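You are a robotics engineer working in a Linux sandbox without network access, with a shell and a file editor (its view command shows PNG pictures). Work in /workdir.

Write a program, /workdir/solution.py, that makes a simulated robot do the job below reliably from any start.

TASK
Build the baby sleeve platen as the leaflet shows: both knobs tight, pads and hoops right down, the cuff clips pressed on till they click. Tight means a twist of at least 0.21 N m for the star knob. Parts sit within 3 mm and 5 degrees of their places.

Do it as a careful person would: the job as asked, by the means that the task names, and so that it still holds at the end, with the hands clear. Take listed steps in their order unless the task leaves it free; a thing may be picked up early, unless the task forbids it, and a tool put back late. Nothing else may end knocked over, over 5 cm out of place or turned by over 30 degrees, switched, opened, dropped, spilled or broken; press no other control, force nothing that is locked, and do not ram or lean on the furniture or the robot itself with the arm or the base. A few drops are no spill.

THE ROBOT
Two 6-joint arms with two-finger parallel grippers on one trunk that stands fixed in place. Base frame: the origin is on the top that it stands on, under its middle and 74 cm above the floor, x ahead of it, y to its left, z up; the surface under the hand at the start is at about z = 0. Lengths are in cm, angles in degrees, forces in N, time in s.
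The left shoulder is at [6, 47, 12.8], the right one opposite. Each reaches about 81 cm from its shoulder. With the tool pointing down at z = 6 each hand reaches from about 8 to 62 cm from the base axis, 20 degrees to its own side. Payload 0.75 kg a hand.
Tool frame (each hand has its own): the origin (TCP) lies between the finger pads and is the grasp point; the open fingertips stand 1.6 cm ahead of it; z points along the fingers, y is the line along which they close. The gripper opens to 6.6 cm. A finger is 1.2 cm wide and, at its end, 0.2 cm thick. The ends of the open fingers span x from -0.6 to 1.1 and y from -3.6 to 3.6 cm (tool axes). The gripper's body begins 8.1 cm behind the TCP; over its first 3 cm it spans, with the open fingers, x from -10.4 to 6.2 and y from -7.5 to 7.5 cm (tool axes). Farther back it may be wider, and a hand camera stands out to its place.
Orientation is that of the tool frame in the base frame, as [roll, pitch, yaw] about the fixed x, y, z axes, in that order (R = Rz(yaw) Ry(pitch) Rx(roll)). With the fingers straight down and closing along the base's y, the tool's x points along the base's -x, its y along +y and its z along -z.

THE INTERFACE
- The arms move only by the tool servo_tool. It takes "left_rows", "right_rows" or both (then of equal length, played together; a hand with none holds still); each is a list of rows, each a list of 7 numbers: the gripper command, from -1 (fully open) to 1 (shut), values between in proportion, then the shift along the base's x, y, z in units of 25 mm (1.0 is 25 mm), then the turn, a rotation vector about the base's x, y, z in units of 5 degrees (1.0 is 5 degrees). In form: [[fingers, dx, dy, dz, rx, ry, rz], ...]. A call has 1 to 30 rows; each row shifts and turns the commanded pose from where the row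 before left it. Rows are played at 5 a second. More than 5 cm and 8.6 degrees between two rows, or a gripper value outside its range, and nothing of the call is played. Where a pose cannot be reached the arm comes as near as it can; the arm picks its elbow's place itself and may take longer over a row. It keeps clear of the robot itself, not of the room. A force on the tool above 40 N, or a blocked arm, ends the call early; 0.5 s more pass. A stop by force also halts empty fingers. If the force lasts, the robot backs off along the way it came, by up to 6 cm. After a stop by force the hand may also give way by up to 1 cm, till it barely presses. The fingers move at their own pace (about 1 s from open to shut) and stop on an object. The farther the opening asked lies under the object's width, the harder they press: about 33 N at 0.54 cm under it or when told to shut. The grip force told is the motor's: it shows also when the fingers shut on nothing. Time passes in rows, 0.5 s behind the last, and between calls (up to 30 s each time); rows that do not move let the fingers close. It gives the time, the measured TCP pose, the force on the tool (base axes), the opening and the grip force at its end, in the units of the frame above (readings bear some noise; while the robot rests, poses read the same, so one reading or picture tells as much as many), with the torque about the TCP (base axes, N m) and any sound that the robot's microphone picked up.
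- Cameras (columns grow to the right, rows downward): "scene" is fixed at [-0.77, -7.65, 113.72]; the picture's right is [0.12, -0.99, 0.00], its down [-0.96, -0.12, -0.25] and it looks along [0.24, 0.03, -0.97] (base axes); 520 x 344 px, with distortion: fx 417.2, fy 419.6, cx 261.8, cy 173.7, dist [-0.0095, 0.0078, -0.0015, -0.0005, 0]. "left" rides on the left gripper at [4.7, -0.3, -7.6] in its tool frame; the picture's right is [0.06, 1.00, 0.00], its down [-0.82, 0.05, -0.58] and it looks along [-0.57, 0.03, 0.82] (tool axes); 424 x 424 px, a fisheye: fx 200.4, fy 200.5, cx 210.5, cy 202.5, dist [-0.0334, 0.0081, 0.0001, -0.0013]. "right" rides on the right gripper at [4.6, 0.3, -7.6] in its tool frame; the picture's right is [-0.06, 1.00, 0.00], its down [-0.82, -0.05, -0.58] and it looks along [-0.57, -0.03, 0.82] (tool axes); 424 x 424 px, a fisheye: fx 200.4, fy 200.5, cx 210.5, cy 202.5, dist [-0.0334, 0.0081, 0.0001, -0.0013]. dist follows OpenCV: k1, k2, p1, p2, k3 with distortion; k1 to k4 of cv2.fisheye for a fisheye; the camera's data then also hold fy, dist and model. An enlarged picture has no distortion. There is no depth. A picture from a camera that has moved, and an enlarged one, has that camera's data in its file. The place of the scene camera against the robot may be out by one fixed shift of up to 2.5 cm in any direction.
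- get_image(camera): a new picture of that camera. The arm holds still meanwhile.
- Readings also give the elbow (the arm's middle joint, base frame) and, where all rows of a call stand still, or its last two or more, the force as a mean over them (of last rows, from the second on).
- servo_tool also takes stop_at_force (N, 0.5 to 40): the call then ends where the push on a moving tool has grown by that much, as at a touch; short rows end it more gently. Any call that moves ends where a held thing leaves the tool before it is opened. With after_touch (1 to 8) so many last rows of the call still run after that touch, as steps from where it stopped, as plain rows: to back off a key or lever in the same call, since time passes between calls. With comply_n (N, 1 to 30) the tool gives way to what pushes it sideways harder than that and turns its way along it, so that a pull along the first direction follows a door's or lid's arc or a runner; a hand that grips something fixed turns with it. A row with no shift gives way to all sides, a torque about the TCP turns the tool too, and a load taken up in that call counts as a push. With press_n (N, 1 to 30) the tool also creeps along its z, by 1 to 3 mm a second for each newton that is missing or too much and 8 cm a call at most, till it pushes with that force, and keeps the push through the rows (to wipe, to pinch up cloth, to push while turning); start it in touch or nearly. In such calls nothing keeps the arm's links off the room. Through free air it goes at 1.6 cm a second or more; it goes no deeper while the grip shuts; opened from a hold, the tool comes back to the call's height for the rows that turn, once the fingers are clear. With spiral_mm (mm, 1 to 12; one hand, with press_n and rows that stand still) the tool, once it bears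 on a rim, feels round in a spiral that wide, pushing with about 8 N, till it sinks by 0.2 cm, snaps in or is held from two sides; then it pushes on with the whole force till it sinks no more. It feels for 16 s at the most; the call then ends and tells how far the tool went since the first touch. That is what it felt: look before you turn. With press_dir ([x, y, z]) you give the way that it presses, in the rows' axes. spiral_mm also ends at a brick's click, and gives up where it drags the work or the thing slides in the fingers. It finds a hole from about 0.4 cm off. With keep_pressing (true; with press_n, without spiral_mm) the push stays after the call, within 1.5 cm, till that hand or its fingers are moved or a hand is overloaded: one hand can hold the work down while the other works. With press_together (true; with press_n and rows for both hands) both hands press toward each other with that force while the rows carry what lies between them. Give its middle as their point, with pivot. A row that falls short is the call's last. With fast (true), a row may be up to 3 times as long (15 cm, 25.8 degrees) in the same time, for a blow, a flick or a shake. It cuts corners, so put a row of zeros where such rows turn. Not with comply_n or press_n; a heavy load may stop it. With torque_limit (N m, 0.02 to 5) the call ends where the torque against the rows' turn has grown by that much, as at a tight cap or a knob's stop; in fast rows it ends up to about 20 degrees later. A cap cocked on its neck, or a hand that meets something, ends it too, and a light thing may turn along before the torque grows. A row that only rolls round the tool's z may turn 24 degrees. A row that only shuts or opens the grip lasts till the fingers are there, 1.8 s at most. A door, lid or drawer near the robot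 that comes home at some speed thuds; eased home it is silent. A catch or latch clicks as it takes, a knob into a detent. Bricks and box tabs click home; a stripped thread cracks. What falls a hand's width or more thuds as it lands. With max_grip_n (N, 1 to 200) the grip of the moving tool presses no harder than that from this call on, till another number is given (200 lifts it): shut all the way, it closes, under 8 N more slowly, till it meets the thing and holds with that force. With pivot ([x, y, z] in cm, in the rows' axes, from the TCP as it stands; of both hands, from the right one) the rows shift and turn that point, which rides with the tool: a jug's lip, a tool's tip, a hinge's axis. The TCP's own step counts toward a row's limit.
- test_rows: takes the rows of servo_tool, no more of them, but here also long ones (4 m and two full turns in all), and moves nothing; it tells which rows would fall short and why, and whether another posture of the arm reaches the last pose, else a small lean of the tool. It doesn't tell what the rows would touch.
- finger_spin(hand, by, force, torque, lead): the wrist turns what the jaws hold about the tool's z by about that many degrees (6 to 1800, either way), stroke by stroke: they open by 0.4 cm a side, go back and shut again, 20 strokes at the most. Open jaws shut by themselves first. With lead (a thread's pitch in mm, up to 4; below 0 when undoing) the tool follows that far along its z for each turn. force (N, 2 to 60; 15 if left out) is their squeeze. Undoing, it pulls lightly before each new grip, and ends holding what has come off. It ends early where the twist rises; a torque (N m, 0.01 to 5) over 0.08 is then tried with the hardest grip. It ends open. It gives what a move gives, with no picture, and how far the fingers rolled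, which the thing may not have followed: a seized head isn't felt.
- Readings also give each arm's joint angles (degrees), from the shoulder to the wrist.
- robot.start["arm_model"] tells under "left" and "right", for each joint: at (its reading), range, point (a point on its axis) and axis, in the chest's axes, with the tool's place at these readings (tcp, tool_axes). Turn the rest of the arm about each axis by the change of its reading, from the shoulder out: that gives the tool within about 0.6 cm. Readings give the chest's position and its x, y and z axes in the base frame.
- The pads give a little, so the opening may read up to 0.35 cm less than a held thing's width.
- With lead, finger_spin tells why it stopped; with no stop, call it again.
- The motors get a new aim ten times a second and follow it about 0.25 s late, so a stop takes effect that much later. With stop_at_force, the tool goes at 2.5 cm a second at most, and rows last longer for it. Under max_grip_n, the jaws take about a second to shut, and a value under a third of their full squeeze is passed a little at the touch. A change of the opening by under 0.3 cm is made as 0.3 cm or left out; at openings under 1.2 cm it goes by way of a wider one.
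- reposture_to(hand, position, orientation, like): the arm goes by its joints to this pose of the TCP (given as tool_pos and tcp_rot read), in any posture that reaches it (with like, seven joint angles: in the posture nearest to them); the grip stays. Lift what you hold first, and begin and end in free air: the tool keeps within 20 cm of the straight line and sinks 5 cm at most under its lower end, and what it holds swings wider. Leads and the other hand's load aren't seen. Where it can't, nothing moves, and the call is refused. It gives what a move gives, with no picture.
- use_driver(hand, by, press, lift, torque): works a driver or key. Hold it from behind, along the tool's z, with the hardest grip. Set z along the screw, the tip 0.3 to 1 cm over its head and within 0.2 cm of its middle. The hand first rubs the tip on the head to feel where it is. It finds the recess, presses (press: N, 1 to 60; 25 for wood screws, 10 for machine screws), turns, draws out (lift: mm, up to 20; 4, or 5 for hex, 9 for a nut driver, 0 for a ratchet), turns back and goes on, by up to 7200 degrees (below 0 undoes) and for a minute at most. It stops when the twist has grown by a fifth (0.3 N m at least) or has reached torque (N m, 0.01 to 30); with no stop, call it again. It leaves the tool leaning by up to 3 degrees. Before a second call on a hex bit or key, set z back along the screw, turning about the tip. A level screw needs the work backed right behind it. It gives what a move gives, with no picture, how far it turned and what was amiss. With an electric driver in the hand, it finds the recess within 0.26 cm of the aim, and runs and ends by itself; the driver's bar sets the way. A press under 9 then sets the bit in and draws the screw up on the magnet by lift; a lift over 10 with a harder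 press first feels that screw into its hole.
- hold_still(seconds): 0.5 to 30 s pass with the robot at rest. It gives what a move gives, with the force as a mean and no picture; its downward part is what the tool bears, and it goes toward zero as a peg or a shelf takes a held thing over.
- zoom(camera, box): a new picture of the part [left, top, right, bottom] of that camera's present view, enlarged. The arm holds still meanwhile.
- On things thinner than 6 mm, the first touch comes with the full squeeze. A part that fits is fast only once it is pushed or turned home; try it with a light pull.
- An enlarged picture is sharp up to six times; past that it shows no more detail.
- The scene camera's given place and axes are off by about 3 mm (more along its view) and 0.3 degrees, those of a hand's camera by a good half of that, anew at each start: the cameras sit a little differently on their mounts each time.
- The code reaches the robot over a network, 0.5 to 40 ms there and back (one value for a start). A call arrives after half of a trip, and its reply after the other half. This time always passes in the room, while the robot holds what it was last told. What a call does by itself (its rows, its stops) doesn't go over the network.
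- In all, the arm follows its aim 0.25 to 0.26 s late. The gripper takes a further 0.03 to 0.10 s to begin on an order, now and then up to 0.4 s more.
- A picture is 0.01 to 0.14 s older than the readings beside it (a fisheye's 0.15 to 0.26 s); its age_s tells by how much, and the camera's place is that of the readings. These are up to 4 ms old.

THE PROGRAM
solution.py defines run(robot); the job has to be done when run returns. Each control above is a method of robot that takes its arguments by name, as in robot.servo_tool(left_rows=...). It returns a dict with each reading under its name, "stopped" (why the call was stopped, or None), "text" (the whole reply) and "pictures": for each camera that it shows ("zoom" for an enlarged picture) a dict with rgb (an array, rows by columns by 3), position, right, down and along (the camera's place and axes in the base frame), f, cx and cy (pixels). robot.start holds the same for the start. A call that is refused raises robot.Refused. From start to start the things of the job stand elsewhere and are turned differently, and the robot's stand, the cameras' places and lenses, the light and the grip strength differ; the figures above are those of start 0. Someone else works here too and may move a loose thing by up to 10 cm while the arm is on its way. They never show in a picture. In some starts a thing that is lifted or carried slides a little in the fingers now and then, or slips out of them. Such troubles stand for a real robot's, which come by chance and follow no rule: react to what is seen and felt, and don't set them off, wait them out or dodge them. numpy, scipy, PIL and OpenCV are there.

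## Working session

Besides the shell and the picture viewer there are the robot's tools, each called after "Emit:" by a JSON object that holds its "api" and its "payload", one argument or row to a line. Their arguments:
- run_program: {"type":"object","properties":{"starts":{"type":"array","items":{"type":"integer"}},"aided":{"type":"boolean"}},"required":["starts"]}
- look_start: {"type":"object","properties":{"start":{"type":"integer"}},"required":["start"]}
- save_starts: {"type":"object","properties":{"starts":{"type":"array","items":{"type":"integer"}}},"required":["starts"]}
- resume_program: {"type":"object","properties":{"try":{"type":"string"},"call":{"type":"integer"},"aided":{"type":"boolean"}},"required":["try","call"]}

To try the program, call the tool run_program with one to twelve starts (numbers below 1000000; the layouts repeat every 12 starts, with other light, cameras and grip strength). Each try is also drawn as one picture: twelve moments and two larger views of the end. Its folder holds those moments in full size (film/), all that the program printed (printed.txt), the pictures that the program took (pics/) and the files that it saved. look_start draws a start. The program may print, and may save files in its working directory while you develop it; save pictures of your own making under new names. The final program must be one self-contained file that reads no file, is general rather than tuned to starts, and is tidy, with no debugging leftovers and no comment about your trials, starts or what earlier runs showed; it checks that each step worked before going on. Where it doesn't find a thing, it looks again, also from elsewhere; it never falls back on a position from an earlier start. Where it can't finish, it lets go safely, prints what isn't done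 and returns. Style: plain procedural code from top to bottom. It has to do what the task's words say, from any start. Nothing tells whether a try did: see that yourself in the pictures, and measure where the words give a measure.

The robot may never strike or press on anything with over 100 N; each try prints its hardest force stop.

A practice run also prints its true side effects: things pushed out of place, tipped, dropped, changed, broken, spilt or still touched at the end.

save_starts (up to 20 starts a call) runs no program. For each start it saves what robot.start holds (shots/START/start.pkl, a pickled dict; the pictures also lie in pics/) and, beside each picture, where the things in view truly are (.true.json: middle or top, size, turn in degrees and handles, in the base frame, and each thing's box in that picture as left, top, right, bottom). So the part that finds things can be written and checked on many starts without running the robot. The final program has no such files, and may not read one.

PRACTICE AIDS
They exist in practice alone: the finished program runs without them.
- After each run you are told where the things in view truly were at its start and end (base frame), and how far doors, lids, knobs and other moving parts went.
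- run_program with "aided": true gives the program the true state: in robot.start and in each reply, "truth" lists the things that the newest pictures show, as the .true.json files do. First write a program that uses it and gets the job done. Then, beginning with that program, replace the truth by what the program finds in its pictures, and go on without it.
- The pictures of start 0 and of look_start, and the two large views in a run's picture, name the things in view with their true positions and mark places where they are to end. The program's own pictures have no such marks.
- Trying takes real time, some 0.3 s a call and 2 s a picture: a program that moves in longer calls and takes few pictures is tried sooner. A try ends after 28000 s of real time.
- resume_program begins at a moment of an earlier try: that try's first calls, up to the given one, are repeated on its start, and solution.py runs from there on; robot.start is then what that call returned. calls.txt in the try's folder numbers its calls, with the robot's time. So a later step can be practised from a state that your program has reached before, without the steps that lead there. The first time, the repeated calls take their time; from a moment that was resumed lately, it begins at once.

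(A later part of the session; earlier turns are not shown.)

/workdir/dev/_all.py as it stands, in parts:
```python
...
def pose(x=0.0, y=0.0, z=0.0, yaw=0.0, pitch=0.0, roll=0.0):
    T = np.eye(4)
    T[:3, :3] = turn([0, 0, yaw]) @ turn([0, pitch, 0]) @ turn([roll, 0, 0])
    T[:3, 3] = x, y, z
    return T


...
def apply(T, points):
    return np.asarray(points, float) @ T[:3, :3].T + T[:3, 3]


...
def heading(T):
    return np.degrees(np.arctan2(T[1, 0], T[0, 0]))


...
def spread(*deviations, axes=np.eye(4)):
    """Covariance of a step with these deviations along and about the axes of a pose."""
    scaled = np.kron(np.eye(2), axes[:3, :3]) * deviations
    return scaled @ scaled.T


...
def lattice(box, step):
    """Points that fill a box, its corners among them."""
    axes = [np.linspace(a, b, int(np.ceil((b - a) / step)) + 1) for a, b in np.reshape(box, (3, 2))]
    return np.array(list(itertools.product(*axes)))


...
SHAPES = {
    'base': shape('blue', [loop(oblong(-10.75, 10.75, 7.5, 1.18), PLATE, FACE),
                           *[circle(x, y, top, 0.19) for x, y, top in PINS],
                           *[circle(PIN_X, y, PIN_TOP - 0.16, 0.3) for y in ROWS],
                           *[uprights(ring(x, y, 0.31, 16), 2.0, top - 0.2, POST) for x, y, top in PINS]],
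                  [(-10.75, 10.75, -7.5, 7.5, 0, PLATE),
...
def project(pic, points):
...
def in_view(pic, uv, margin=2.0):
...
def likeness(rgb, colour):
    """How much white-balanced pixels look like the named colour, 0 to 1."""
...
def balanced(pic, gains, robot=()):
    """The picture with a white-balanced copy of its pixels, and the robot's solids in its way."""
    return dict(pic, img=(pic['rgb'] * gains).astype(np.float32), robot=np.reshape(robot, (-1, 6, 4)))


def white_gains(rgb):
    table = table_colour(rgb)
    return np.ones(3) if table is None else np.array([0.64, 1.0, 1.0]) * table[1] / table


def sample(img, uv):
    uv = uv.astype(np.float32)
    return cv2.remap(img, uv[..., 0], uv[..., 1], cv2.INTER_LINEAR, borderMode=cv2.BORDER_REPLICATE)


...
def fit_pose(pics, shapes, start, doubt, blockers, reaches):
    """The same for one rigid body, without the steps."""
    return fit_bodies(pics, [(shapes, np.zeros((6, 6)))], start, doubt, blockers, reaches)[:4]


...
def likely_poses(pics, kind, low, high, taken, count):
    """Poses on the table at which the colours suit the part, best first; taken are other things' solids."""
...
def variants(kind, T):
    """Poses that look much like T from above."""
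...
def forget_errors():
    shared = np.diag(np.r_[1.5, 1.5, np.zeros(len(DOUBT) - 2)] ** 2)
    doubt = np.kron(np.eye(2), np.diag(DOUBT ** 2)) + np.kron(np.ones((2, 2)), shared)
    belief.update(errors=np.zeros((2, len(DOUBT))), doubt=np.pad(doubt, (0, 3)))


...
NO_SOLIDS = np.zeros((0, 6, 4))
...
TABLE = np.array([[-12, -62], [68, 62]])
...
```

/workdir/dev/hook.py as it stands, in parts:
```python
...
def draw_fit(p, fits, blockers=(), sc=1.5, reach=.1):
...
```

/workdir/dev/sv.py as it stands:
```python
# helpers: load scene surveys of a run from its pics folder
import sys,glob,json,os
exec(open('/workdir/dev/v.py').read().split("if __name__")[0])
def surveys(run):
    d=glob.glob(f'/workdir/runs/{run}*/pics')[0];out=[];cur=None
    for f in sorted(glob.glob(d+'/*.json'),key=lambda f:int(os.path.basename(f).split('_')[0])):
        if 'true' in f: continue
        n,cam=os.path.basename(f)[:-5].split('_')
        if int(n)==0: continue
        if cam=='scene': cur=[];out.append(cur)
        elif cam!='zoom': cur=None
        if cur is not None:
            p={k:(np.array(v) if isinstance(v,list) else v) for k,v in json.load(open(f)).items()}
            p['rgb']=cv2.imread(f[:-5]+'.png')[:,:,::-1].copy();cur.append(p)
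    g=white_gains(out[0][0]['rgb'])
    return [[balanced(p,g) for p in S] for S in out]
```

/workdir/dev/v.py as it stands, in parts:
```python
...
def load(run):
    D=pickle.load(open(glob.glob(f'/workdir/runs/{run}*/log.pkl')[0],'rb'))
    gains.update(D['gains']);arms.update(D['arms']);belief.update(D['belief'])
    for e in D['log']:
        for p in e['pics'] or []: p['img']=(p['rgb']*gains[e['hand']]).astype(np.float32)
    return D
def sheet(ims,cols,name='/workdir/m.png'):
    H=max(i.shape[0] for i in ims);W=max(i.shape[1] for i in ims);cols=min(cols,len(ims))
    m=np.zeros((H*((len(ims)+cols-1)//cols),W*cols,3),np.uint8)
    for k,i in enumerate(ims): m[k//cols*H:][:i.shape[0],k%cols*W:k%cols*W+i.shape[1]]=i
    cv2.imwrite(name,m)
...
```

Emit:
{"api": "run_program", "payload": {
  "starts": [17,20,21,22,15,35],
  "aided": true
}}

```text
start 17: the program ran to its end; ended at 2320 s after 1500 calls; force stops 0; side effects: none; picture: runs/043_start17/film.png
truly, at the start (base frame, cm): platen base middle [25.5, 1.7, 3.2], turned -90.0 degrees; bed riser middle [30.7, 29.5, 1.5], turned -100.0 degrees; sleeve bed middle [12.8, 26.9, 0.8], turned 57.0 degrees; bed pad middle [36.5, 8.6, 0.5], turned -89.0 degrees; small hoop middle [49.6, 29.8, 0.7], turned 84.0 degrees; bed riser middle [29.6, -20.3, 1.5], turned -96.0 degrees; sleeve bed middle [20.0, -24.3, 0.8], turned -92.0 degrees; bed pad middle [45.2, -7.7, 0.5], turned 55.0 degrees; small hoop middle [45.2, -26.1, 0.7], turned 179.0 degrees; bridge bar middle [45.6, 8.9, 0.5], turned -29.0 degrees; cuff clip middle [23.2, 50.2, 0.8], turned -135.0 degrees; star knob middle [33.2, 43.9, 1.2], turned -3.0 degrees; cuff clip middle [30.7, -34.4, 0.8], turned 153.0 degrees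; star knob middle [39.1, -39.4, 1.2], turned 10.0 degrees; leaflet middle [65.8, -4.2, 13.3], turned -92.0 degrees
truly, at the end (base frame, cm): platen base middle [25.5, 1.7, 3.2], turned -90.0 degrees; bed riser middle [21.0, 1.4, 2.5], turned -90.0 degrees; sleeve bed middle [20.9, 5.1, 4.8], turned -90.0 degrees; bed pad middle [30.1, 9.5, 5.7], turned 90.0 degrees; small hoop middle [20.9, 9.5, 5.1], turned 90.0 degrees; bed riser middle [29.9, 1.5, 2.5], turned -90.0 degrees; sleeve bed middle [30.0, 5.1, 4.8], turned -90.0 degrees; bed pad middle [20.9, 9.4, 5.7], turned 90.0 degrees; small hoop middle [30.0, 9.5, 5.1], turned -90.0 degrees; bridge bar middle [25.4, -6.6, 4.9], turned 90.0 degrees; cuff clip middle [20.9, -2.8, 5.8], turned 90.0 degrees; star knob middle [21.0, -6.5, 6.6], turned -17.0 degrees; cuff clip middle [30.0, -2.8, 5.8], turned -90.0 degrees; star knob middle [30.0, -6.5, 6.5], turned -170.0 degrees
next None []

start 20: the program ran to its end; ended at 1478 s after 957 calls; force stops 0; side effects: none; picture: runs/043_start20/film.png
truly, at the start (base frame, cm): platen base middle [25.5, 3.8, 3.2], turned -87.0 degrees; bed riser middle [48.1, 22.3, 1.5], turned -82.0 degrees; sleeve bed middle [8.2, 28.6, 0.8], turned -130.0 degrees; bed pad middle [28.3, 26.4, 0.5], turned -98.0 degrees; small hoop middle [38.7, 33.1, 0.7], turned -94.0 degrees; bed riser middle [27.5, -20.5, 1.5], turned -63.0 degrees; sleeve bed middle [11.6, -23.9, 0.8], turned 116.0 degrees; bed pad middle [38.0, -1.8, 0.5], turned -90.0 degrees; small hoop middle [55.4, -24.6, 0.7], turned -54.0 degrees; bridge bar middle [44.8, 3.9, 0.5], turned 20.0 degrees; cuff clip middle [27.7, 39.8, 0.8], turned -53.0 degrees; star knob middle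 [57.6, 35.9, 1.2], turned 55.0 degrees; cuff clip middle [35.4, -41.3, 0.8], turned -43.0 degrees; star knob middle [27.3, -42.1, 1.2], turned 5.0 degrees; leaflet middle [63.2, 7.0, 13.3], turned -87.0 degrees
truly, at the end (base frame, cm): platen base middle [25.5, 3.8, 3.2], turned -87.0 degrees; bed riser middle [20.9, 3.4, 2.5], turned -87.0 degrees; sleeve bed middle [14.2, 28.5, 0.8], turned 29.0 degrees; bed pad middle [26.4, 49.3, 0.5], turned -30.0 degrees; small hoop middle [38.7, 33.1, 0.7], turned -94.0 degrees; bed riser middle [29.9, 3.8, 2.5], turned -87.0 degrees; sleeve bed middle [29.8, 7.4, 4.8], turned -87.0 degrees; bed pad middle [38.0, -1.8, 0.5], turned -90.0 degrees; small hoop middle [55.4, -24.6, 0.7], turned -54.0 degrees; bridge bar middle [44.8, 3.9, 0.5], turned 20.0 degrees; cuff clip middle [27.7, 39.8, 0.8], turned -53.0 degrees; cuff clip middle [35.4, -41.3, 0.8], turned -43.0 degrees; star knob middle [27.3, -42.1, 1.2], turned 5.0 degrees
next bed [('bed', 0), ('hoop', 0), ('hoop', 0), ('bar', 0), ('pad', 0), ('pad', 0), ('knob', 0), ('knob', 0), ('clip', 0), ('clip', 0)]

start 21: the program ran to its end; ended at 2233 s after 1534 calls; force stops 0; side effects: none; picture: runs/043_start21/film.png
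truly, at the start (base frame, cm): platen base middle [24.5, -0.1, 3.2], turned -87.0 degrees; bed riser middle [9.3, 5.1, 1.5], turned -92.0 degrees; sleeve bed middle [8.3, 29.1, 0.8], turned 19.0 degrees; bed pad middle [37.2, 9.2, 0.5], turned -85.0 degrees; small hoop middle [44.4, 19.4, 0.7], turned 92.0 degrees; bed riser middle [25.5, -28.8, 1.5], turned -78.0 degrees; sleeve bed middle [6.7, -21.9, 0.8], turned -107.0 degrees; bed pad middle [45.2, -12.1, 0.5], turned 6.0 degrees; small hoop middle [39.9, -28.2, 0.7], turned -112.0 degrees; bridge bar middle [45.1, -5.5, 0.5], turned 78.0 degrees; cuff clip middle [34.7, 23.7, 0.8], turned 42.0 degrees; star knob middle [25.3, 35.6, 1.2], turned 129.0 degrees; cuff clip middle [26.9, -46.7, 0.8], turned -32.0 degrees; leaflet middle [65.5, -1.7, 13.3], turned -93.0 degrees
truly, at the end (base frame, cm): platen base middle [24.5, -0.1, 3.2], turned -87.0 degrees; bed riser middle [19.9, -0.7, 2.5], turned -86.0 degrees; sleeve bed middle [19.8, 3.0, 4.8], turned -86.0 degrees; bed pad middle [19.5, 7.4, 5.7], turned -87.0 degrees; small hoop middle [19.5, 7.4, 5.1], turned 94.0 degrees; bed riser middle [29.0, 0.0, 2.5], turned -87.0 degrees; sleeve bed middle [28.8, 3.5, 4.8], turned -87.0 degrees; bed pad middle [28.5, 8.0, 5.7], turned 93.0 degrees; small hoop middle [28.5, 7.9, 5.1], turned -87.0 degrees; bridge bar middle [24.9, -8.3, 4.9], turned 94.0 degrees; cuff clip middle [20.3, -4.9, 5.8], turned 93.0 degrees; star knob middle [20.5, -8.6, 6.5], turned -33.0 degrees; cuff clip middle [29.2, -4.3, 5.8], turned -87.0 degrees; star knob middle [29.4, -8.1, 6.5], turned -101.0 degrees
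next None []

start 22: the program ran to its end; ended at 356 s after 311 calls; force stops 0; side effects: bp bed1 is still touched; picture: runs/043_start22/film.png
truly, at the start (base frame, cm): platen base middle [26.2, -1.1, 3.2], turned -94.0 degrees; bed riser middle [9.2, 18.9, 1.5], turned 87.0 degrees; sleeve bed middle [23.6, 29.4, 0.8], turned -92.0 degrees; bed pad middle [45.5, 9.4, 0.5], turned 120.0 degrees; small hoop middle [51.0, 30.9, 0.7], turned 107.0 degrees; bed riser middle [18.8, -25.1, 1.5], turned -71.0 degrees; sleeve bed middle [3.7, -22.8, 0.8], turned 75.0 degrees; bed pad middle [38.0, -11.8, 0.5], turned -90.0 degrees; small hoop middle [45.6, -35.1, 0.7], turned -122.0 degrees; bridge bar middle [43.0, -17.3, 0.5], turned -5.0 degrees; cuff clip middle [35.0, 36.8, 0.8], turned 172.0 degrees; star knob middle [37.2, 27.2, 1.2], turned -173.0 degrees; cuff clip middle [39.1, -52.4, 0.8], turned -38.0 degrees; star knob middle [22.4, -42.1, 1.2], turned 179.0 degrees; leaflet middle [64.9, -5.1, 13.3], turned -89.0 degrees
truly, at the end (base frame, cm): platen base middle [26.2, -1.1, 3.2], turned -94.0 degrees; bed riser middle [12.5, 18.7, 1.5], turned 87.0 degrees; sleeve bed middle [26.4, 40.4, 0.8], turned 30.0 degrees; bed pad middle [45.5, 9.4, 0.5], turned 120.0 degrees; small hoop middle [51.0, 30.9, 0.7], turned 107.0 degrees; bed riser middle [19.5, -25.4, 1.5], turned -77.0 degrees; sleeve bed middle [30.3, -46.8, 25.3], turned -7.0 degrees; bed pad middle [38.0, -11.8, 0.5], turned -90.0 degrees; small hoop middle [45.6, -35.1, 0.7], turned -122.0 degrees; bridge bar middle [43.0, -17.3, 0.5], turned -5.0 degrees; cuff clip middle [35.0, 36.8, 0.8], turned 172.0 degrees; star knob middle [37.2, 27.2, 1.2],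 turned -173.0 degrees; star knob middle [22.4, -42.1, 1.2], turned 179.0 degrees
next riser [('bed', 0), ('bed', 0), ('hoop', 0), ('hoop', 0), ('riser', 0), ('riser', 0), ('bar', 0), ('pad', 0), ('pad', 0), ('knob', 0), ('knob', 0), ('clip', 0), ('clip', 0)]

start 15: the program ran to its end; ended at 203 s after 362 calls; force stops 0; side effects: none; picture: runs/043_start15/film.png
truly, at the start (base frame, cm): platen base middle [23.4, 2.1, 3.2], turned -7.0 degrees; bed riser middle [31.5, 22.1, 1.5], turned -91.0 degrees; sleeve bed middle [17.5, 29.7, 0.8], turned -103.0 degrees; bed pad middle [41.4, 2.3, 0.5], turned -67.0 degrees; small hoop middle [40.2, 28.2, 0.7], turned -99.0 degrees; bed riser middle [27.5, -27.9, 1.5], turned -82.0 degrees; sleeve bed middle [7.8, -22.1, 0.8], turned 109.0 degrees; bed pad middle [51.6, -11.3, 0.5], turned 92.0 degrees; small hoop middle [43.3, -26.3, 0.7], turned -12.0 degrees; bridge bar middle [49.1, 5.2, 0.5], turned 173.0 degrees; cuff clip middle [29.0, 40.4, 0.8], turned 53.0 degrees; star knob middle [33.4, 47.1, 1.2], turned -166.0 degrees; cuff clip middle [21.7, -46.4, 0.8], turned 156.0 degrees; star knob middle [41.5, -37.4, 1.2], turned 0.0 degrees; leaflet middle [65.7, -7.1, 13.3], turned -92.0 degrees
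truly, at the end (base frame, cm): platen base middle [23.4, 2.1, 3.2], turned -7.0 degrees; bed riser middle [31.5, 22.1, 1.5], turned -91.0 degrees; sleeve bed middle [17.5, 29.7, 0.8], turned -103.0 degrees; bed pad middle [41.4, 2.3, 0.5], turned -67.0 degrees; small hoop middle [40.2, 28.2, 0.7], turned -99.0 degrees; bed riser middle [27.5, -27.9, 1.5], turned -82.0 degrees; sleeve bed middle [7.8, -22.1, 0.8], turned 109.0 degrees; bed pad middle [51.6, -11.3, 0.5], turned 92.0 degrees; small hoop middle [43.3, -26.3, 0.7], turned -12.0 degrees; bridge bar middle [49.1, 5.2, 0.5], turned 173.0 degrees; cuff clip middle [29.0, 40.4, 0.8], turned 53.0 degrees; star knob middle [33.4, 47.1, 1.2], turned -166.0 degrees; cuff clip middle [21.7, -46.4, 0.8], turned 156.0 degrees; star knob middle [41.5, -37.4, 1.2], turned 0.0 degrees
next riser [('bed', 0), ('bed', 0), ('hoop', 0), ('hoop', 0), ('riser', 0), ('riser', 0), ('bar', 0), ('pad', 0), ('pad', 0), ('knob', 0), ('knob', 0), ('clip', 0), ('clip', 0)]

start 35: the program ran to its end; ended at 2385 s after 1722 calls; force stops 4, the hardest at 46 N; side effects: none; picture: runs/043_start35/film.png
truly, at the start (base frame, cm): platen base middle [17.3, 3.1, 3.2], turned 108.0 degrees; bed riser middle [29.7, 29.1, 1.5], turned -84.0 degrees; sleeve bed middle [20.4, 31.9, 0.8], turned -99.0 degrees; bed pad middle [32.0, 2.2, 0.5], turned -86.0 degrees; small hoop middle [42.5, 29.9, 0.7], turned -145.0 degrees; bed riser middle [45.4, -15.2, 1.5], turned -76.0 degrees; sleeve bed middle [50.3, -41.1, 0.8], turned -97.0 degrees; bed pad middle [38.0, -6.8, 0.5], turned -90.0 degrees; small hoop middle [31.1, -24.7, 0.7], turned -88.0 degrees; bridge bar middle [46.7, 4.8, 0.5], turned -141.0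 degrees; cuff clip middle [42.8, 46.8, 0.8], turned -92.0 degrees; star knob middle [31.5, 42.9, 1.2], turned 140.0 degrees; cuff clip middle [14.1, -36.0, 0.8], turned 34.0 degrees; star knob middle [37.5, -49.8, 1.2], turned 32.0 degrees; leaflet middle [65.7, 4.9, 13.3], turned -89.0 degrees
truly, at the end (base frame, cm): platen base middle [24.4, 11.5, 3.2], turned 111.0 degrees; bed riser middle [28.5, 13.4, 2.5], turned 111.0 degrees; sleeve bed middle [29.8, 10.1, 4.8], turned 111.0 degrees; bed pad middle [23.0, 2.7, 5.7], turned -69.0 degrees; small hoop middle [31.4, 6.0, 5.1], turned -69.0 degrees; bed riser middle [20.2, 10.2, 2.5], turned 111.0 degrees; sleeve bed middle [21.5, 6.8, 4.8], turned 111.0 degrees; bed pad middle [31.4, 6.0, 5.7], turned 111.0 degrees; small hoop middle [23.0, 2.6, 5.1], turned -69.0 degrees; bridge bar middle [21.5, 19.3, 4.9], turned 111.0 degrees; cuff clip middle [18.6, 14.2, 5.8], turned -69.0 degrees; star knob middle [17.3, 17.6, 6.5], turned -50.0 degrees; cuff clip middle [27.0, 17.4, 5.8], turned -69.0 degrees; star knob middle [25.7, 20.9, 6.5], turned 7.0 degrees
next None [('bar', 2)]
```

```bash
cd /workdir && cat ev.sh; for s in 15 22 20; do echo == $s; grep -E "^PLAN|^Trying|While|Not done|site|REMARK" runs/043_start$s/out.txt | cut -c1-200 | uniq -c | head -50; done
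```

```text
#!/bin/bash
# ev.sh run : events of runs
for d in runs/$1*/; do echo "== $d"; grep -n -e PLAN -e Trying -e Traceback -e Error -e 'Not done' -e REMARK ${A:+-e "$A"} $d/out.txt | grep -v -e 'heard: snap' -e 'torque against' | sed -e 's/  */ /g' -e 's/\[ /[/g' -e 's/(the readings.*//' -e 's/PLAN //' -e 's/ True .* t / t/' -e 's/ False / >/' -e 's/ None / /' -e 's/hand out of reach, approached as far as the arm can//' -e 's/left/L/; s/right/R/' | cut -c1-${W:-130} | awk '/REMARK/{if(++n>2)next} !/REMARK/{n=0} {printf "%s; ", $0} /Trying|REMARK/{printf "\n"}'; echo; done
== 15
     10 Trying again: can't find the base
      1 Not done: 2 of the risers, not built in or not seen to be home
      1 Not done: 2 of the beds, not built in or not seen to be home
      1 Not done: 1 of the bars, not built in or not seen to be home
      1 Not done: 2 of the knobs, not built in or not seen to be home
      1 Not done: 2 of the pads, not built in or not seen to be home
      1 Not done: 2 of the hoops, not built in or not seen to be home
      1 Not done: 2 of the clips, not built in or not seen to be home
== 22
      1   site 2.5
      1 PLAN bed left 0 False [27. 42.  0.] 13.1 t 93.9
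      1   site 2.5
      1 PLAN riser left rake None [14.3 20.2  0. ] 4.5 t 141.4
      1 Trying again: the riser is not where it was
      1   site 2.5
      1 PLAN bed right rake None [  8.5 -22.    0. ] 15.1 t 170.8
      1   site 2.5
      1 PLAN bed right rake None [  8.9 -21.3   0. ] 17.1 t 210.6
      1   site 2.5
      1 PLAN bed right rake None [ 10.2 -21.9   0. ] 16.2 t 243.6
      1   site 2.5
      1 PLAN riser right 7 True [0.2 4.5 1. ] 3.2 t 275.6
      1 Trying again: the hand can't get to the riser
      1   site 2.6
      1 PLAN bed right 41 False [ 30. -45.   0.] 23.6 t 303.0
      8 Trying again: can't make out the bed in the fingers
      1 While clearing the hands: can't make out the bed in the fingers
      1 Not done: 2 of the risers, not built in or not seen to be home
      1 Not done: 2 of the beds, not built in or not seen to be home
      1 Not done: 1 of the bars, not built in or not seen to be home
      1 Not done: 2 of the knobs, not built in or not seen to be home
      1 Not done: 2 of the pads, not built in or not seen to be home
      1 Not done: 2 of the hoops, not built in or not seen to be home
      1 Not done: 2 of the clips, not built in or not seen to be home
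== 20
      1   site 3.6
      1 PLAN pad left 7 False [27. 48.  0.] 12.9 t 146.5
      1   site 3.6
      1 PLAN bed right rake None [ 16.5 -23.8   0. ] 3.6 t 183.8
      1   site 3.6
      1 PLAN riser right 7 True [0.2 4.5 1. ] 3.5 t 228.3
      1 PLAN riser left 16 True [ 0.2 -4.5  1. ] 8.0 t 355.6
      1 Trying again: the riser won't go onto its seat
      1 PLAN riser left 2 True [ 0.2 -4.5  1. ] 4.7 t 814.0
      1 Trying again: the riser lies another way round
      1 PLAN riser left 0 True [ 0.2 -4.5  1. ] 4.7 t 828.2
      1 Trying again: the riser lies another way round
      1 PLAN riser left 56 False [38.9 47.8  0.8] 16.9 t 841.3
      1 PLAN riser left 14 True [ 0.2 -4.5  1. ] 5.2 t 876.4
      1 Trying again: the riser is not where it was
      1 PLAN riser left 8 True [ 0.2 -4.5  1. ] 5.4 t 886.9
      1 Trying again: the riser lies another way round
      1 PLAN riser left 59 False [38.9 47.8  0.8] 17.8 t 899.4
      1 PLAN riser left 7 True [ 0.2 -4.5  1. ] 5.2 t 942.2
      1 Trying again: the riser is not where it was
      1 PLAN riser left 21 True [ 0.2 -4.5  1. ] 5.5 t 952.5
      1 PLAN bed right 0 False [ 30. -36.   0.] 14.9 t 1086.7
      1 PLAN bed right 9 True [-3.4  4.5  4. ] 4.7 t 1137.0
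      1 PLAN bed left 30 False [15. 27.  0.] 18.2 t 1407.5
      1 Trying again: out of reach
      3 Trying again: can't make out the bed in the fingers
      1 Not done: 1 of the beds, not built in or not seen to be home
      1 Not done: 1 of the bars, not built in or not seen to be home
      1 Not done: 2 of the knobs, not built in or not seen to be home
      1 Not done: 2 of the pads, not built in or not seen to be home
      1 Not done: 2 of the hoops, not built in or not seen to be home
      1 Not done: 2 of the clips, not built in or not seen to be home
```

```bash
cd /workdir && head -30 runs/043_start15/out.txt; echo; grep -n -A32 "PLAN bed right 41" runs/043_start22/out.txt | cut -c1-200
```

```text
  MARK 0 riser call 0
  travel left [  0. -20. 100.   0. 100.   0.] ways 1 room 8.8 2.5
  travel right [-15. -20. 100.   0. 100.   0.] ways 1 room 6.9 2.5
  find base [21.3  2.   4.4] 0 -1 0.42 250 0.91 0.67
  find base [26.8  0.   2.1] 0 96 0.19 131 0.59 0.86
  find base [26.1  5.2  2.6] 0 -83 0.22 144 0.61 0.83
    [rec 0 t=6 cpu=3]
  travel left [  0.  -5.  75.   0. 110.   0.] ways 1 room 8.5 2.5
  travel right [  0.  -5.  75.   0. 110.   0.] ways 1 room 7.1 2.5
  find base [21.3  2.   4.3] 0 -1 0.44 261 0.91 0.67
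  find base [26.5 -0.4  3.2] 0 99 0.15 104 0.58 0.86
  find base [26.2  5.1  2.5] 0 -84 0.23 155 0.61 0.83
    [rec 1 t=12 cpu=5]
  travel left [-30.  -5.  75.   0. 110.   0.] ways 1 room 9.7 2.5
  travel right [ 60.  -5.  75.   0. 110.   0.] ways 1 room 14.4 2.5
  find base [21.9  2.1  3.4] 0 0 0.38 228 0.89 0.68
  find base [27.5 -0.1  1.6] 0 100 0.15 104 0.58 0.87
  find base [26.2  5.1  2.2] 0 -84 0.22 142 0.62 0.83
    [rec 2 t=18 cpu=7]
Trying again: can't find the base
   TRUE platen base [23.4, 2.1, 3.2] -7.0 0 [0.0, 6.4]
   TRUE bed riser [31.5, 22.1, 1.5] -91.0 0 [0.0, 3.0]
   TRUE sleeve bed [17.5, 29.7, 0.8] -103.0 0 [0.0, 1.6]
   TRUE bed pad [41.4, 2.3, 0.5] -67.0 0 [0.0, 0.9]
   TRUE small hoop [40.2, 28.2, 0.7] -99.0 0 [0.0, 1.3]
   TRUE bed riser [27.5, -27.9, 1.5] -82.0 0 [0.0, 3.0]
   TRUE sleeve bed [7.8, -22.1, 0.8] 109.0 0 [0.0, 1.6]
   TRUE bed pad [51.6, -11.3, 0.5] 92.0 0 [0.0, 0.9]
   TRUE small hoop [43.3, -26.3, 0.7] -12.0 0 [0.0, 1.3]
   TRUE bridge bar [49.1, 5.2, 0.5] 173.0 0 [0.0, 1.0]

353:PLAN bed right 41 False [ 30. -45.   0.] 23.6 t 303.0
354-  travel right [ 75.  16. 104.   6. 102.   7.] ways 1 room 2.8 2.5
355-  orient platen [-0.38 -0.07  0.29 -0.11  0.19  0.35] 0.41 64 sd [0.1  0.08 0.32 0.9  0.84 0.42] []
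356-    [rec 79 t=312 cpu=82]
357-  orient loose [-0.01 -0.02 -0.07 -0.23 -0.51  0.31] 0.91 577 sd [0.01 0.01 0.02 0.11 0.12 0.04] []
358-    [rec 80 t=312 cpu=82]
359-    surprise 2.8
360-  measure bed [-0.   -0.    0.    0.04 -0.01 -0.01] 0.94 578
361-    [rec 81 t=312 cpu=82]
362-    steered [ 0.02 -0.04  0.16] [0.  0.1 0.2]
363-  orient platen [ 0.07  0.36  0.24 -0.4   0.17 -0.13] 0.16 10 sd [0.43 0.41 0.56 1.89 1.9  1.71] []
364-    [rec 82 t=315 cpu=82]
365-  orient loose [-0.04  0.03 -0.03 -0.09 -0.37  0.24] 0.9 525 sd [0.01 0.01 0.01 0.08 0.1  0.03] []
366-    [rec 83 t=315 cpu=82]
367-    surprise 1.6
368-  measure bed [-0.   -0.01  0.    0.03 -0.11 -0.01] 0.91 499
369-    [rec 84 t=315 cpu=82]
370-    steered [-0.04  0.06  0.23] [-0.7 -0.6 -0.3]
371-  orient platen [0. 0. 0. 0. 0. 0.] 0.0 0 sd [0.7 0.7 0.7 2.  2.  2. ] []
372-    [rec 85 t=319 cpu=82]
373-  orient loose [-0.04 -0.03 -0.03 -0.15 -0.39  0.19] 0.9 465 sd [0.01 0.01 0.01 0.08 0.1  0.03] []
374-    [rec 86 t=319 cpu=82]
375-    surprise 1.7
376-  measure bed [-0.   -0.   -0.01 -0.02 -0.17 -0.  ] 0.91 466
377-    [rec 87 t=319 cpu=82]
378-  closed in [-0.04  0.02  0.21 -0.84 -0.62 -0.3 ]
379-  width 3.98 25.9
380-  load bed [  0.28   0.02   0.11   0.7  -21.3    0.08] 0.34 249 SLIPPED
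381-    [rec 88 t=324 cpu=83]
382-Trying again: can't make out the bed in the fingers
383-   TRUE sleeve bed [26.4, 40.4, 0.8] 30.0 0 [0.0, 1.6]
384-   TRUE sleeve bed [9.8, -23.6, 6.7] 64.0 27 [0.0, 13.4]
385-  MARK 8 riser call 261
```

View /workdir/runs/043_start15/pics/000_scene.png

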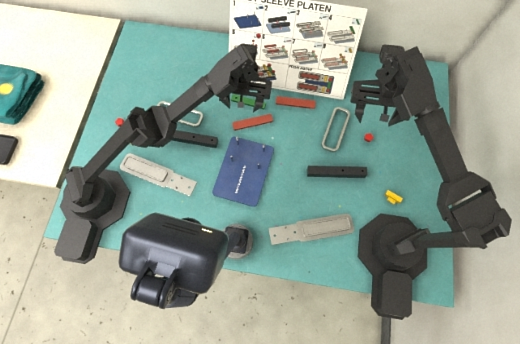

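```bash
cd /workdir && cat > dev/p17.py <<'EOF'
exec(open('/workdir/dev/sv.py').read())
forget_errors()
D=load('043_start15')
S=surveys('043_start15');pics=S[0]
for p in pics: p['robot']=D['log'][0]['pics'][0]['robot']
print(pics[0]['position'])
L=likely_poses(pics,'base',*TABLE,NO_SOLIDS,3)
print([(T[:3,3].round(1),heading(T)) for T in L])
doubt=spread(1,1,1.5,.3,.3,10)
ims=[]
for T in (L[0],pose(23.4,2.1,0,-7)):
  for S in variants('base',T):
    f=fit_pose(pics,[('base',pose())],S,doubt,NO_SOLIDS,(1.2,.6,.3,.15,.1));print(f[0][:3,3],heading(f[0]),f[2:])
    k=max(range(1,len(pics)),key=lambda k:in_view(pics[k],project(pics[k],apply(f[0],SHAPES['base']['hull']))).sum())
    ims.append(draw_fit(pics[k],[([('base',pose())],f[0])],sc=1))
sheet(ims,2)
EOF
python3 dev/p17.py
```

```text
[-16.71  -9.8  106.89]
[(array([22.5,  1.6,  0. ]), np.float64(5.5813953488372094)), (array([27.3, -0.2,  0. ]), np.float64(100.46511627906978)), (array([26.4,  4.9,  0. ]), np.float64(94.88372093023256))]
[21.3   1.95  1.26] -1.3395985682237566 (0.4180602006688963, 250)
[23.15  1.79 -1.51] -176.82028712236604 (0.2372093023255814, 102)
[23.63  2.32  0.29] -6.893349680654855 (0.3203592814371258, 214)
[23.77  2.29  0.34] 173.15925556362527 (0.41922290388548056, 205)
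```

View /workdir/m.png

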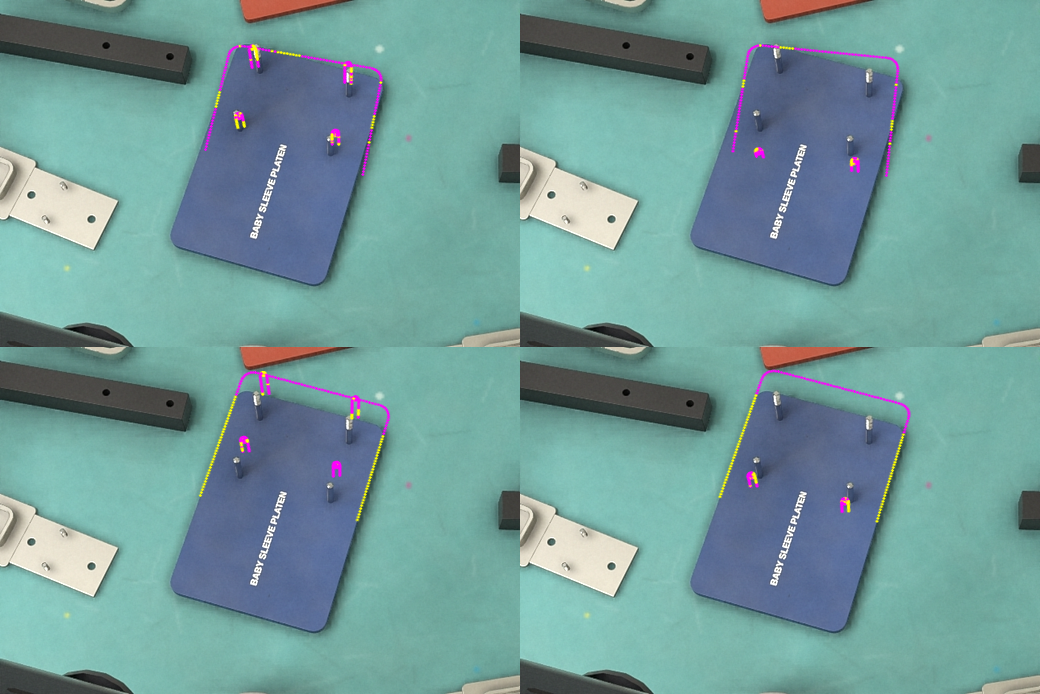

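```bash
cd /workdir && ls shots | tr '\n' ' '; cat > dev/p18.py <<'EOF'
exec(open('/workdir/dev/sv.py').read())
forget_errors()
D=load('043_start15');forget_errors()
ims=[]
fs=sorted(glob.glob('/workdir/runs/*/pics/000_scene.json'));seen=set()
P=[]
for f in fs:
    k=int(f.split('start')[1].split('/')[0])
    if k in seen: continue
    seen.add(k)
    p={k:(np.array(v) if isinstance(v,list) else v) for k,v in json.load(open(f)).items()}
    p['rgb']=cv2.imread(f[:-5]+'.png')[:,:,::-1].copy();P.append((k,p))
for k,p in sorted(P,key=lambda a:a[0])[:24]:
    print(k,p['position'].round(0),end=' ')
    im=p['rgb'][:,:,::-1].copy()
    uv=project(p,np.array(list(itertools.product((-24,-6),(-9,9),(55,77)))))
    cv2.polylines(im,[cv2.convexHull(uv.astype(np.int32))],True,(0,255,255),1)
    cv2.putText(im,str(k),(4,24),0,.9,(0,0,255),2)
    ims.append(cv2.resize(im,None,fx=.6,fy=.6,interpolation=cv2.INTER_AREA))
sheet(ims,5)
EOF
python3 dev/p18.py
```

```text
0 1 10 11 2 3 4 5 6 7 8 9 0 [ -1.  -8. 114.] 1 [-35.  96. 156.] 2 [ -1.  24. 140.] 3 [ -7.  23. 145.] 4 [ 12.  34. 107.] 5 [-15.  30. 138.] 9 [-10. -16. 109.] 11 [  8. -12. 117.] 12 [ -7.  10. 111.] 13 [  6.  14. 115.] 15 [-17. -10. 107.] 16 [ -2.  33. 142.] 17 [ 12. -11. 109.] 18 [-11.  10. 142.] 19 [ -7.  35. 114.] 20 [-21.  70. 120.] 21 [  9.  -0. 114.] 22 [  5. -12. 123.] 23 [ -7. -20. 112.] 24 [ -6. -22. 110.] 35 [-13. -26. 146.] 
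```

View /workdir/m.png

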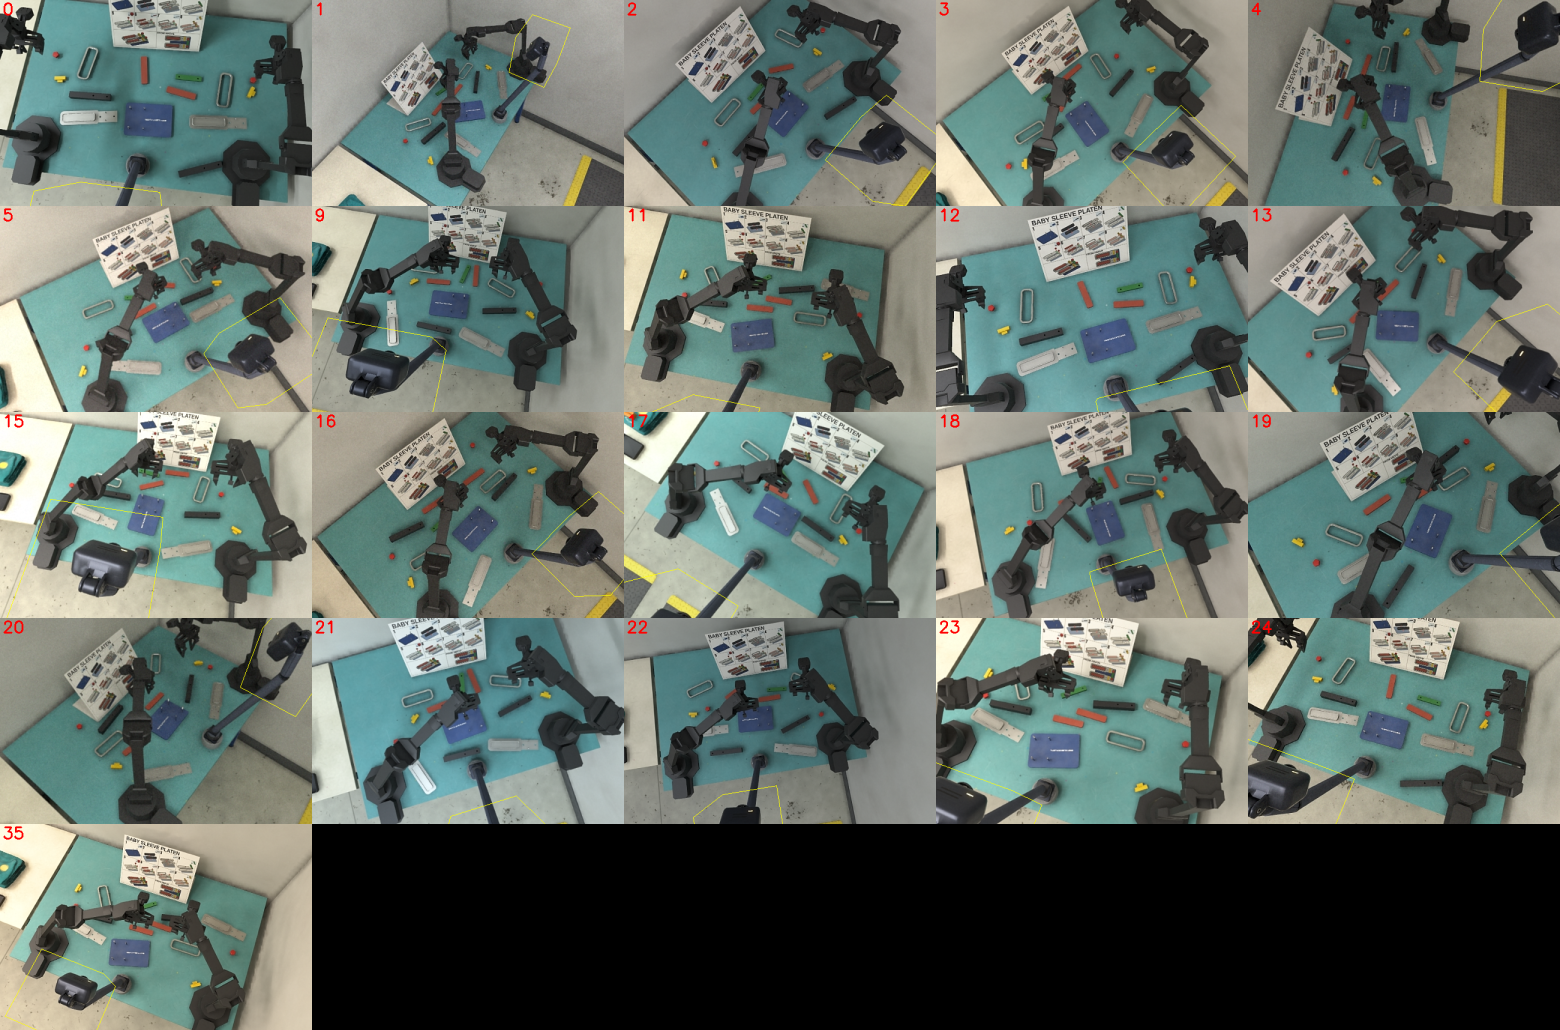

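```bash
cd /workdir && cat >> dev/p18.py <<'EOF'
print()
G=lattice((-32,0,-14,14,45,85),1);yes=np.zeros(len(G));n=np.zeros(len(G))
for k,p in P:
    if k in (0,11,12,17,21): pass
    img=balanced(p,white_gains(p['rgb']))['img']
    uv=project(p,G);ok=in_view(p,uv)
    c=np.concatenate([sample(img,uv[None,i:i+20000])[0] for i in range(0,len(uv),20000)])
    dark=(c.max(1)<95)&(likeness(c,'teal')<.3)
    yes+=dark&ok;n+=ok
for th in (.6,.75):
  m=(n>=8)&(yes>=th*n)
  for z in range(52,84,3):
    g=G[m&(G[:,2]==z)]
    if len(g): print(th,z,g.min(0)[:2],g.max(0)[:2],len(g))
EOF
python3 dev/p18.py | tail -22
```

```text
0.6 52 [-16.  -2.] [-10.   5.] 32
0.6 55 [-17. -10.] [-10.   7.] 41
0.6 58 [-17.  -6.] [-10.   8.] 58
0.6 61 [-17.  -8.] [-9.  7.] 77
0.6 64 [-18.  -6.] [-10.   4.] 78
0.6 67 [-18.  -6.] [-10.   5.] 79
0.6 70 [-18.  -6.] [-9.  5.] 78
0.6 73 [-17.  -5.] [-9.  7.] 69
0.6 76 [-15.  -7.] [-9.  7.] 54
0.6 79 [-14.  -4.] [-7.  6.] 36
0.6 82 [-14.  -2.] [-9.  5.] 18
0.75 52 [-15.  -1.] [-11.   2.] 13
0.75 55 [-15.  -2.] [-11.   2.] 17
0.75 58 [-16.  -3.] [-11.   2.] 21
0.75 61 [-17.  -4.] [-10.   3.] 33
0.75 64 [-17.  -5.] [-10.   4.] 49
0.75 67 [-16.  -5.] [-10.   5.] 59
0.75 70 [-16.  -5.] [-10.   5.] 50
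0.75 73 [-17.  -4.] [-10.   6.] 40
0.75 76 [-13.  -2.] [-9.  6.] 13
0.75 79 [-13.  -2.] [-13.   1.] 4
0.75 82 [-13.  -2.] [-12.   5.] 4
```

```bash
cd /workdir && grep -A48 "PLAN bed left 30" runs/043_start20/out.txt | grep -v -e rec -e surprise -e orient| cut -c1-200; echo; for f in runs/0{3[5-9],4}*/out.txt; do awk -v f=$f '/^PLAN/{k=$2;h=$4;n=0} /^  width/{g=$3} /^  load/{if(k=="bed"&&n++<2) printf "%s %s h%s g%s %s\n", substr(f,6,12), k,h,g,$0}' $f; done | sed -e 's/  */ /g' -e 's/\[ /[/' -e 's/load bed//' | awk '{key=$1 $3 $4; if(key==last){printf " | %s %s %s",$9,$11,$13} else {printf "\n%s %s %s  %s %s %s",$1,$3,$4,$9,$11,$13}; last=key}' | awk '{h=substr($2,2); printf "x%d p%d %s\n", h/14, h%7, $0}' | sort | cut -c1-90
```

```text
PLAN bed left 30 False [15. 27.  0.] 18.2 t 1407.5
  travel right [  0. -20. 100.   0. 100.   0.] ways 1 room 3.3 2.5
  travel left [ -75.  -33.  147.  -13.   58. -114.] ways 1 room 2.4 2.1
  measure bed [ 0.03  0.05  0.01 -0.05  0.5   0.1 ] 0.95 562
    steered [-0.03 -0.13 -0.02] [-0.4  0.2  0. ]
  measure bed [ 0.01  0.02  0.02 -0.13 -0.05  0.03] 0.97 505
    steered [-0.   -0.08 -0.01] [ 0.   0.1 -0.1]
  measure bed [ 0.01  0.01  0.01 -0.07 -0.05  0.01] 0.96 423
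  closed in [-0.02 -0.06  0.   -0.17  0.23 -0.16]
  width 3.99 24.7
  load bed [-0.12  0.06 -0.11  0.65 18.56 -0.46] 0.46 237 SLIPPED
  MARK 26 bed held call 912
  travel left [-75. -26. 141.   6.  63. -73.] ways 1 room -0.5 -1.6
  load bed [-0.23 -0.05  0.3  -1.71 20.46 -0.56] 0.56 322 SLIPPED
Trying again: out of reach
   TRUE sleeve bed [13.8, 28.5, 7.6] 180.0 25 [1.2, 14.0]
   TRUE sleeve bed [29.8, 7.4, 4.8] -87.0 0 [4.0, 5.6]
  MARK 27 bed call 917
  load bed [-0.2   0.04  0.3   0.85  6.42  0.51] 0.66 393 SLIPPED
  travel left [-36. -17. 139. -26.  73. 129.] ways 2 room 2.7 2.5

x0 p0 
x0 p0 036_start2/o h7 g33.6  0.15 0.91  | -4.27 0.93 SLIPPED
x0 p0 039_start12/ h7 g32.7  0.42 ] 697 | 0.4 0.93 
x0 p0 039_start12/ h7 g32.9  0.04 ] 722 | 0.04 0.92 
x0 p0 039_start13/ h7 g33.2  -0.52 ] 723 | -0.44 0.96 
x0 p0 039_start13/ h7 g33.3  -0.05 ] 678 | -0.09 0.93 
x0 p0 039_start16/ h0 g33.4  0.63 0.87  | 0.46 0.86 
x0 p0 040_start18/ h0 g26.3  -0.13 0.89  | 0.11 0.9 
x0 p0 040_start18/ h0 g27.1  0.34 0.84  | 0.49 0.86 
x0 p0 040_start19/ h0 g21.9  -0.15 0.93  | 4.22 0.85 SLIPPED
x0 p0 040_start19/ h0 g22.2  -0.18 0.91  | -0.39 0.83 
x0 p0 040_start23/ h0 g33.4  0.02 0.86  | 0.14 0.84 
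x0 p0 040_start23/ h7 g32.6  0.02 0.9  | -0.01 0.85 
x0 p0 040_start24/ h7 g32.9  0.38 0.95  | 0.37 0.94 
x0 p0 043_start17/ h7 g32.9  -0.29 0.9  | -0.31 0.91 
x0 p0 043_start20/ h0 g25.2  0.12 0.87  | 0.28 0.88 
x0 p0 043_start21/ h0 g21.2  -0.47 0.84  | -0.32 0.87 
x0 p0 043_start21/ h7 g21.1  -0.13 0.93  | -0.2 0.91 
x0 p0 043_start22/ h0 g26.1  -0.01 0.92  | -0.12 0.87 
x0 p0 043_start35/ h0 g32.7  -0.02 ] 400 | 0.34 ] 408 | 0.17 0.93  | -0. 0.85 
x0 p1 036_start3/o h1 g20.0  -0.3 0.92  | -0.59 0.93 
x0 p1 040_start18/ h8 g26.4  0.56 ] 538 | 0.55 0.93 
x0 p1 040_start24/ h1 g33.3  0.31 0.91  | 1.63 0.86 
x0 p2 036_start2/o h9 g32.9  0.11 0.94  | 0.1 0.93 
x0 p2 036_start3/o h9 g20.5  -0.22 0.83  | -0.27 0.92 
x0 p2 039_start12/ h9 g33.0  -0.19 0.92 SLIPPED | 0.07 0.91 
x0 p2 040_start18/ h2 g27.2  -0.64 0.91 SLIPPED | 2.09 0.88 SLIPPED
x0 p2 040_start23/ h2 g33.8  -0.3 0.93  | -0.65 0.87 SLIPPED
x0 p2 043_start17/ h9 g32.4  0.67 0.95  | 0.7 0.94 
x0 p2 043_start20/ h9 g25.0  0.26 0.93  | 0.23 0.93 
x0 p2 043_start35/ h2 g33.1  0.03 0.88  | -0.2 0.87 
x0 p3 036_start3/o h10 g19.9  -0.36 0.86  | -0.21 0.83 SLIPPED
x0 p4 039_start16/ h11 g33.0  0.11 0.95  | 0.09 0.93 
x0 p6 039_start16/ h13 g33.1  -0.13 0.9  | -0.03 0.91 
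x1 p2 039_start16/ h16 g32.7  -0.11 0.89  | 0.57 0.84 
x1 p2 043_start21/ h16 g20.9  -0.17 0.93  | -0.06 ] 355
x2 p2 043_start20/ h30 g24.7  18.56 0.46 SLIPPED | 20.46 0.56 SLIPPED
x2 p2 043_start21/ h37 g20.8  -4.01 0.95 SLIPPED | 0.13 0.87 
x2 p6 043_start22/ h41 g25.9  -21.3 0.34 SLIPPED | -21.7 0.34 SLIPPED
```

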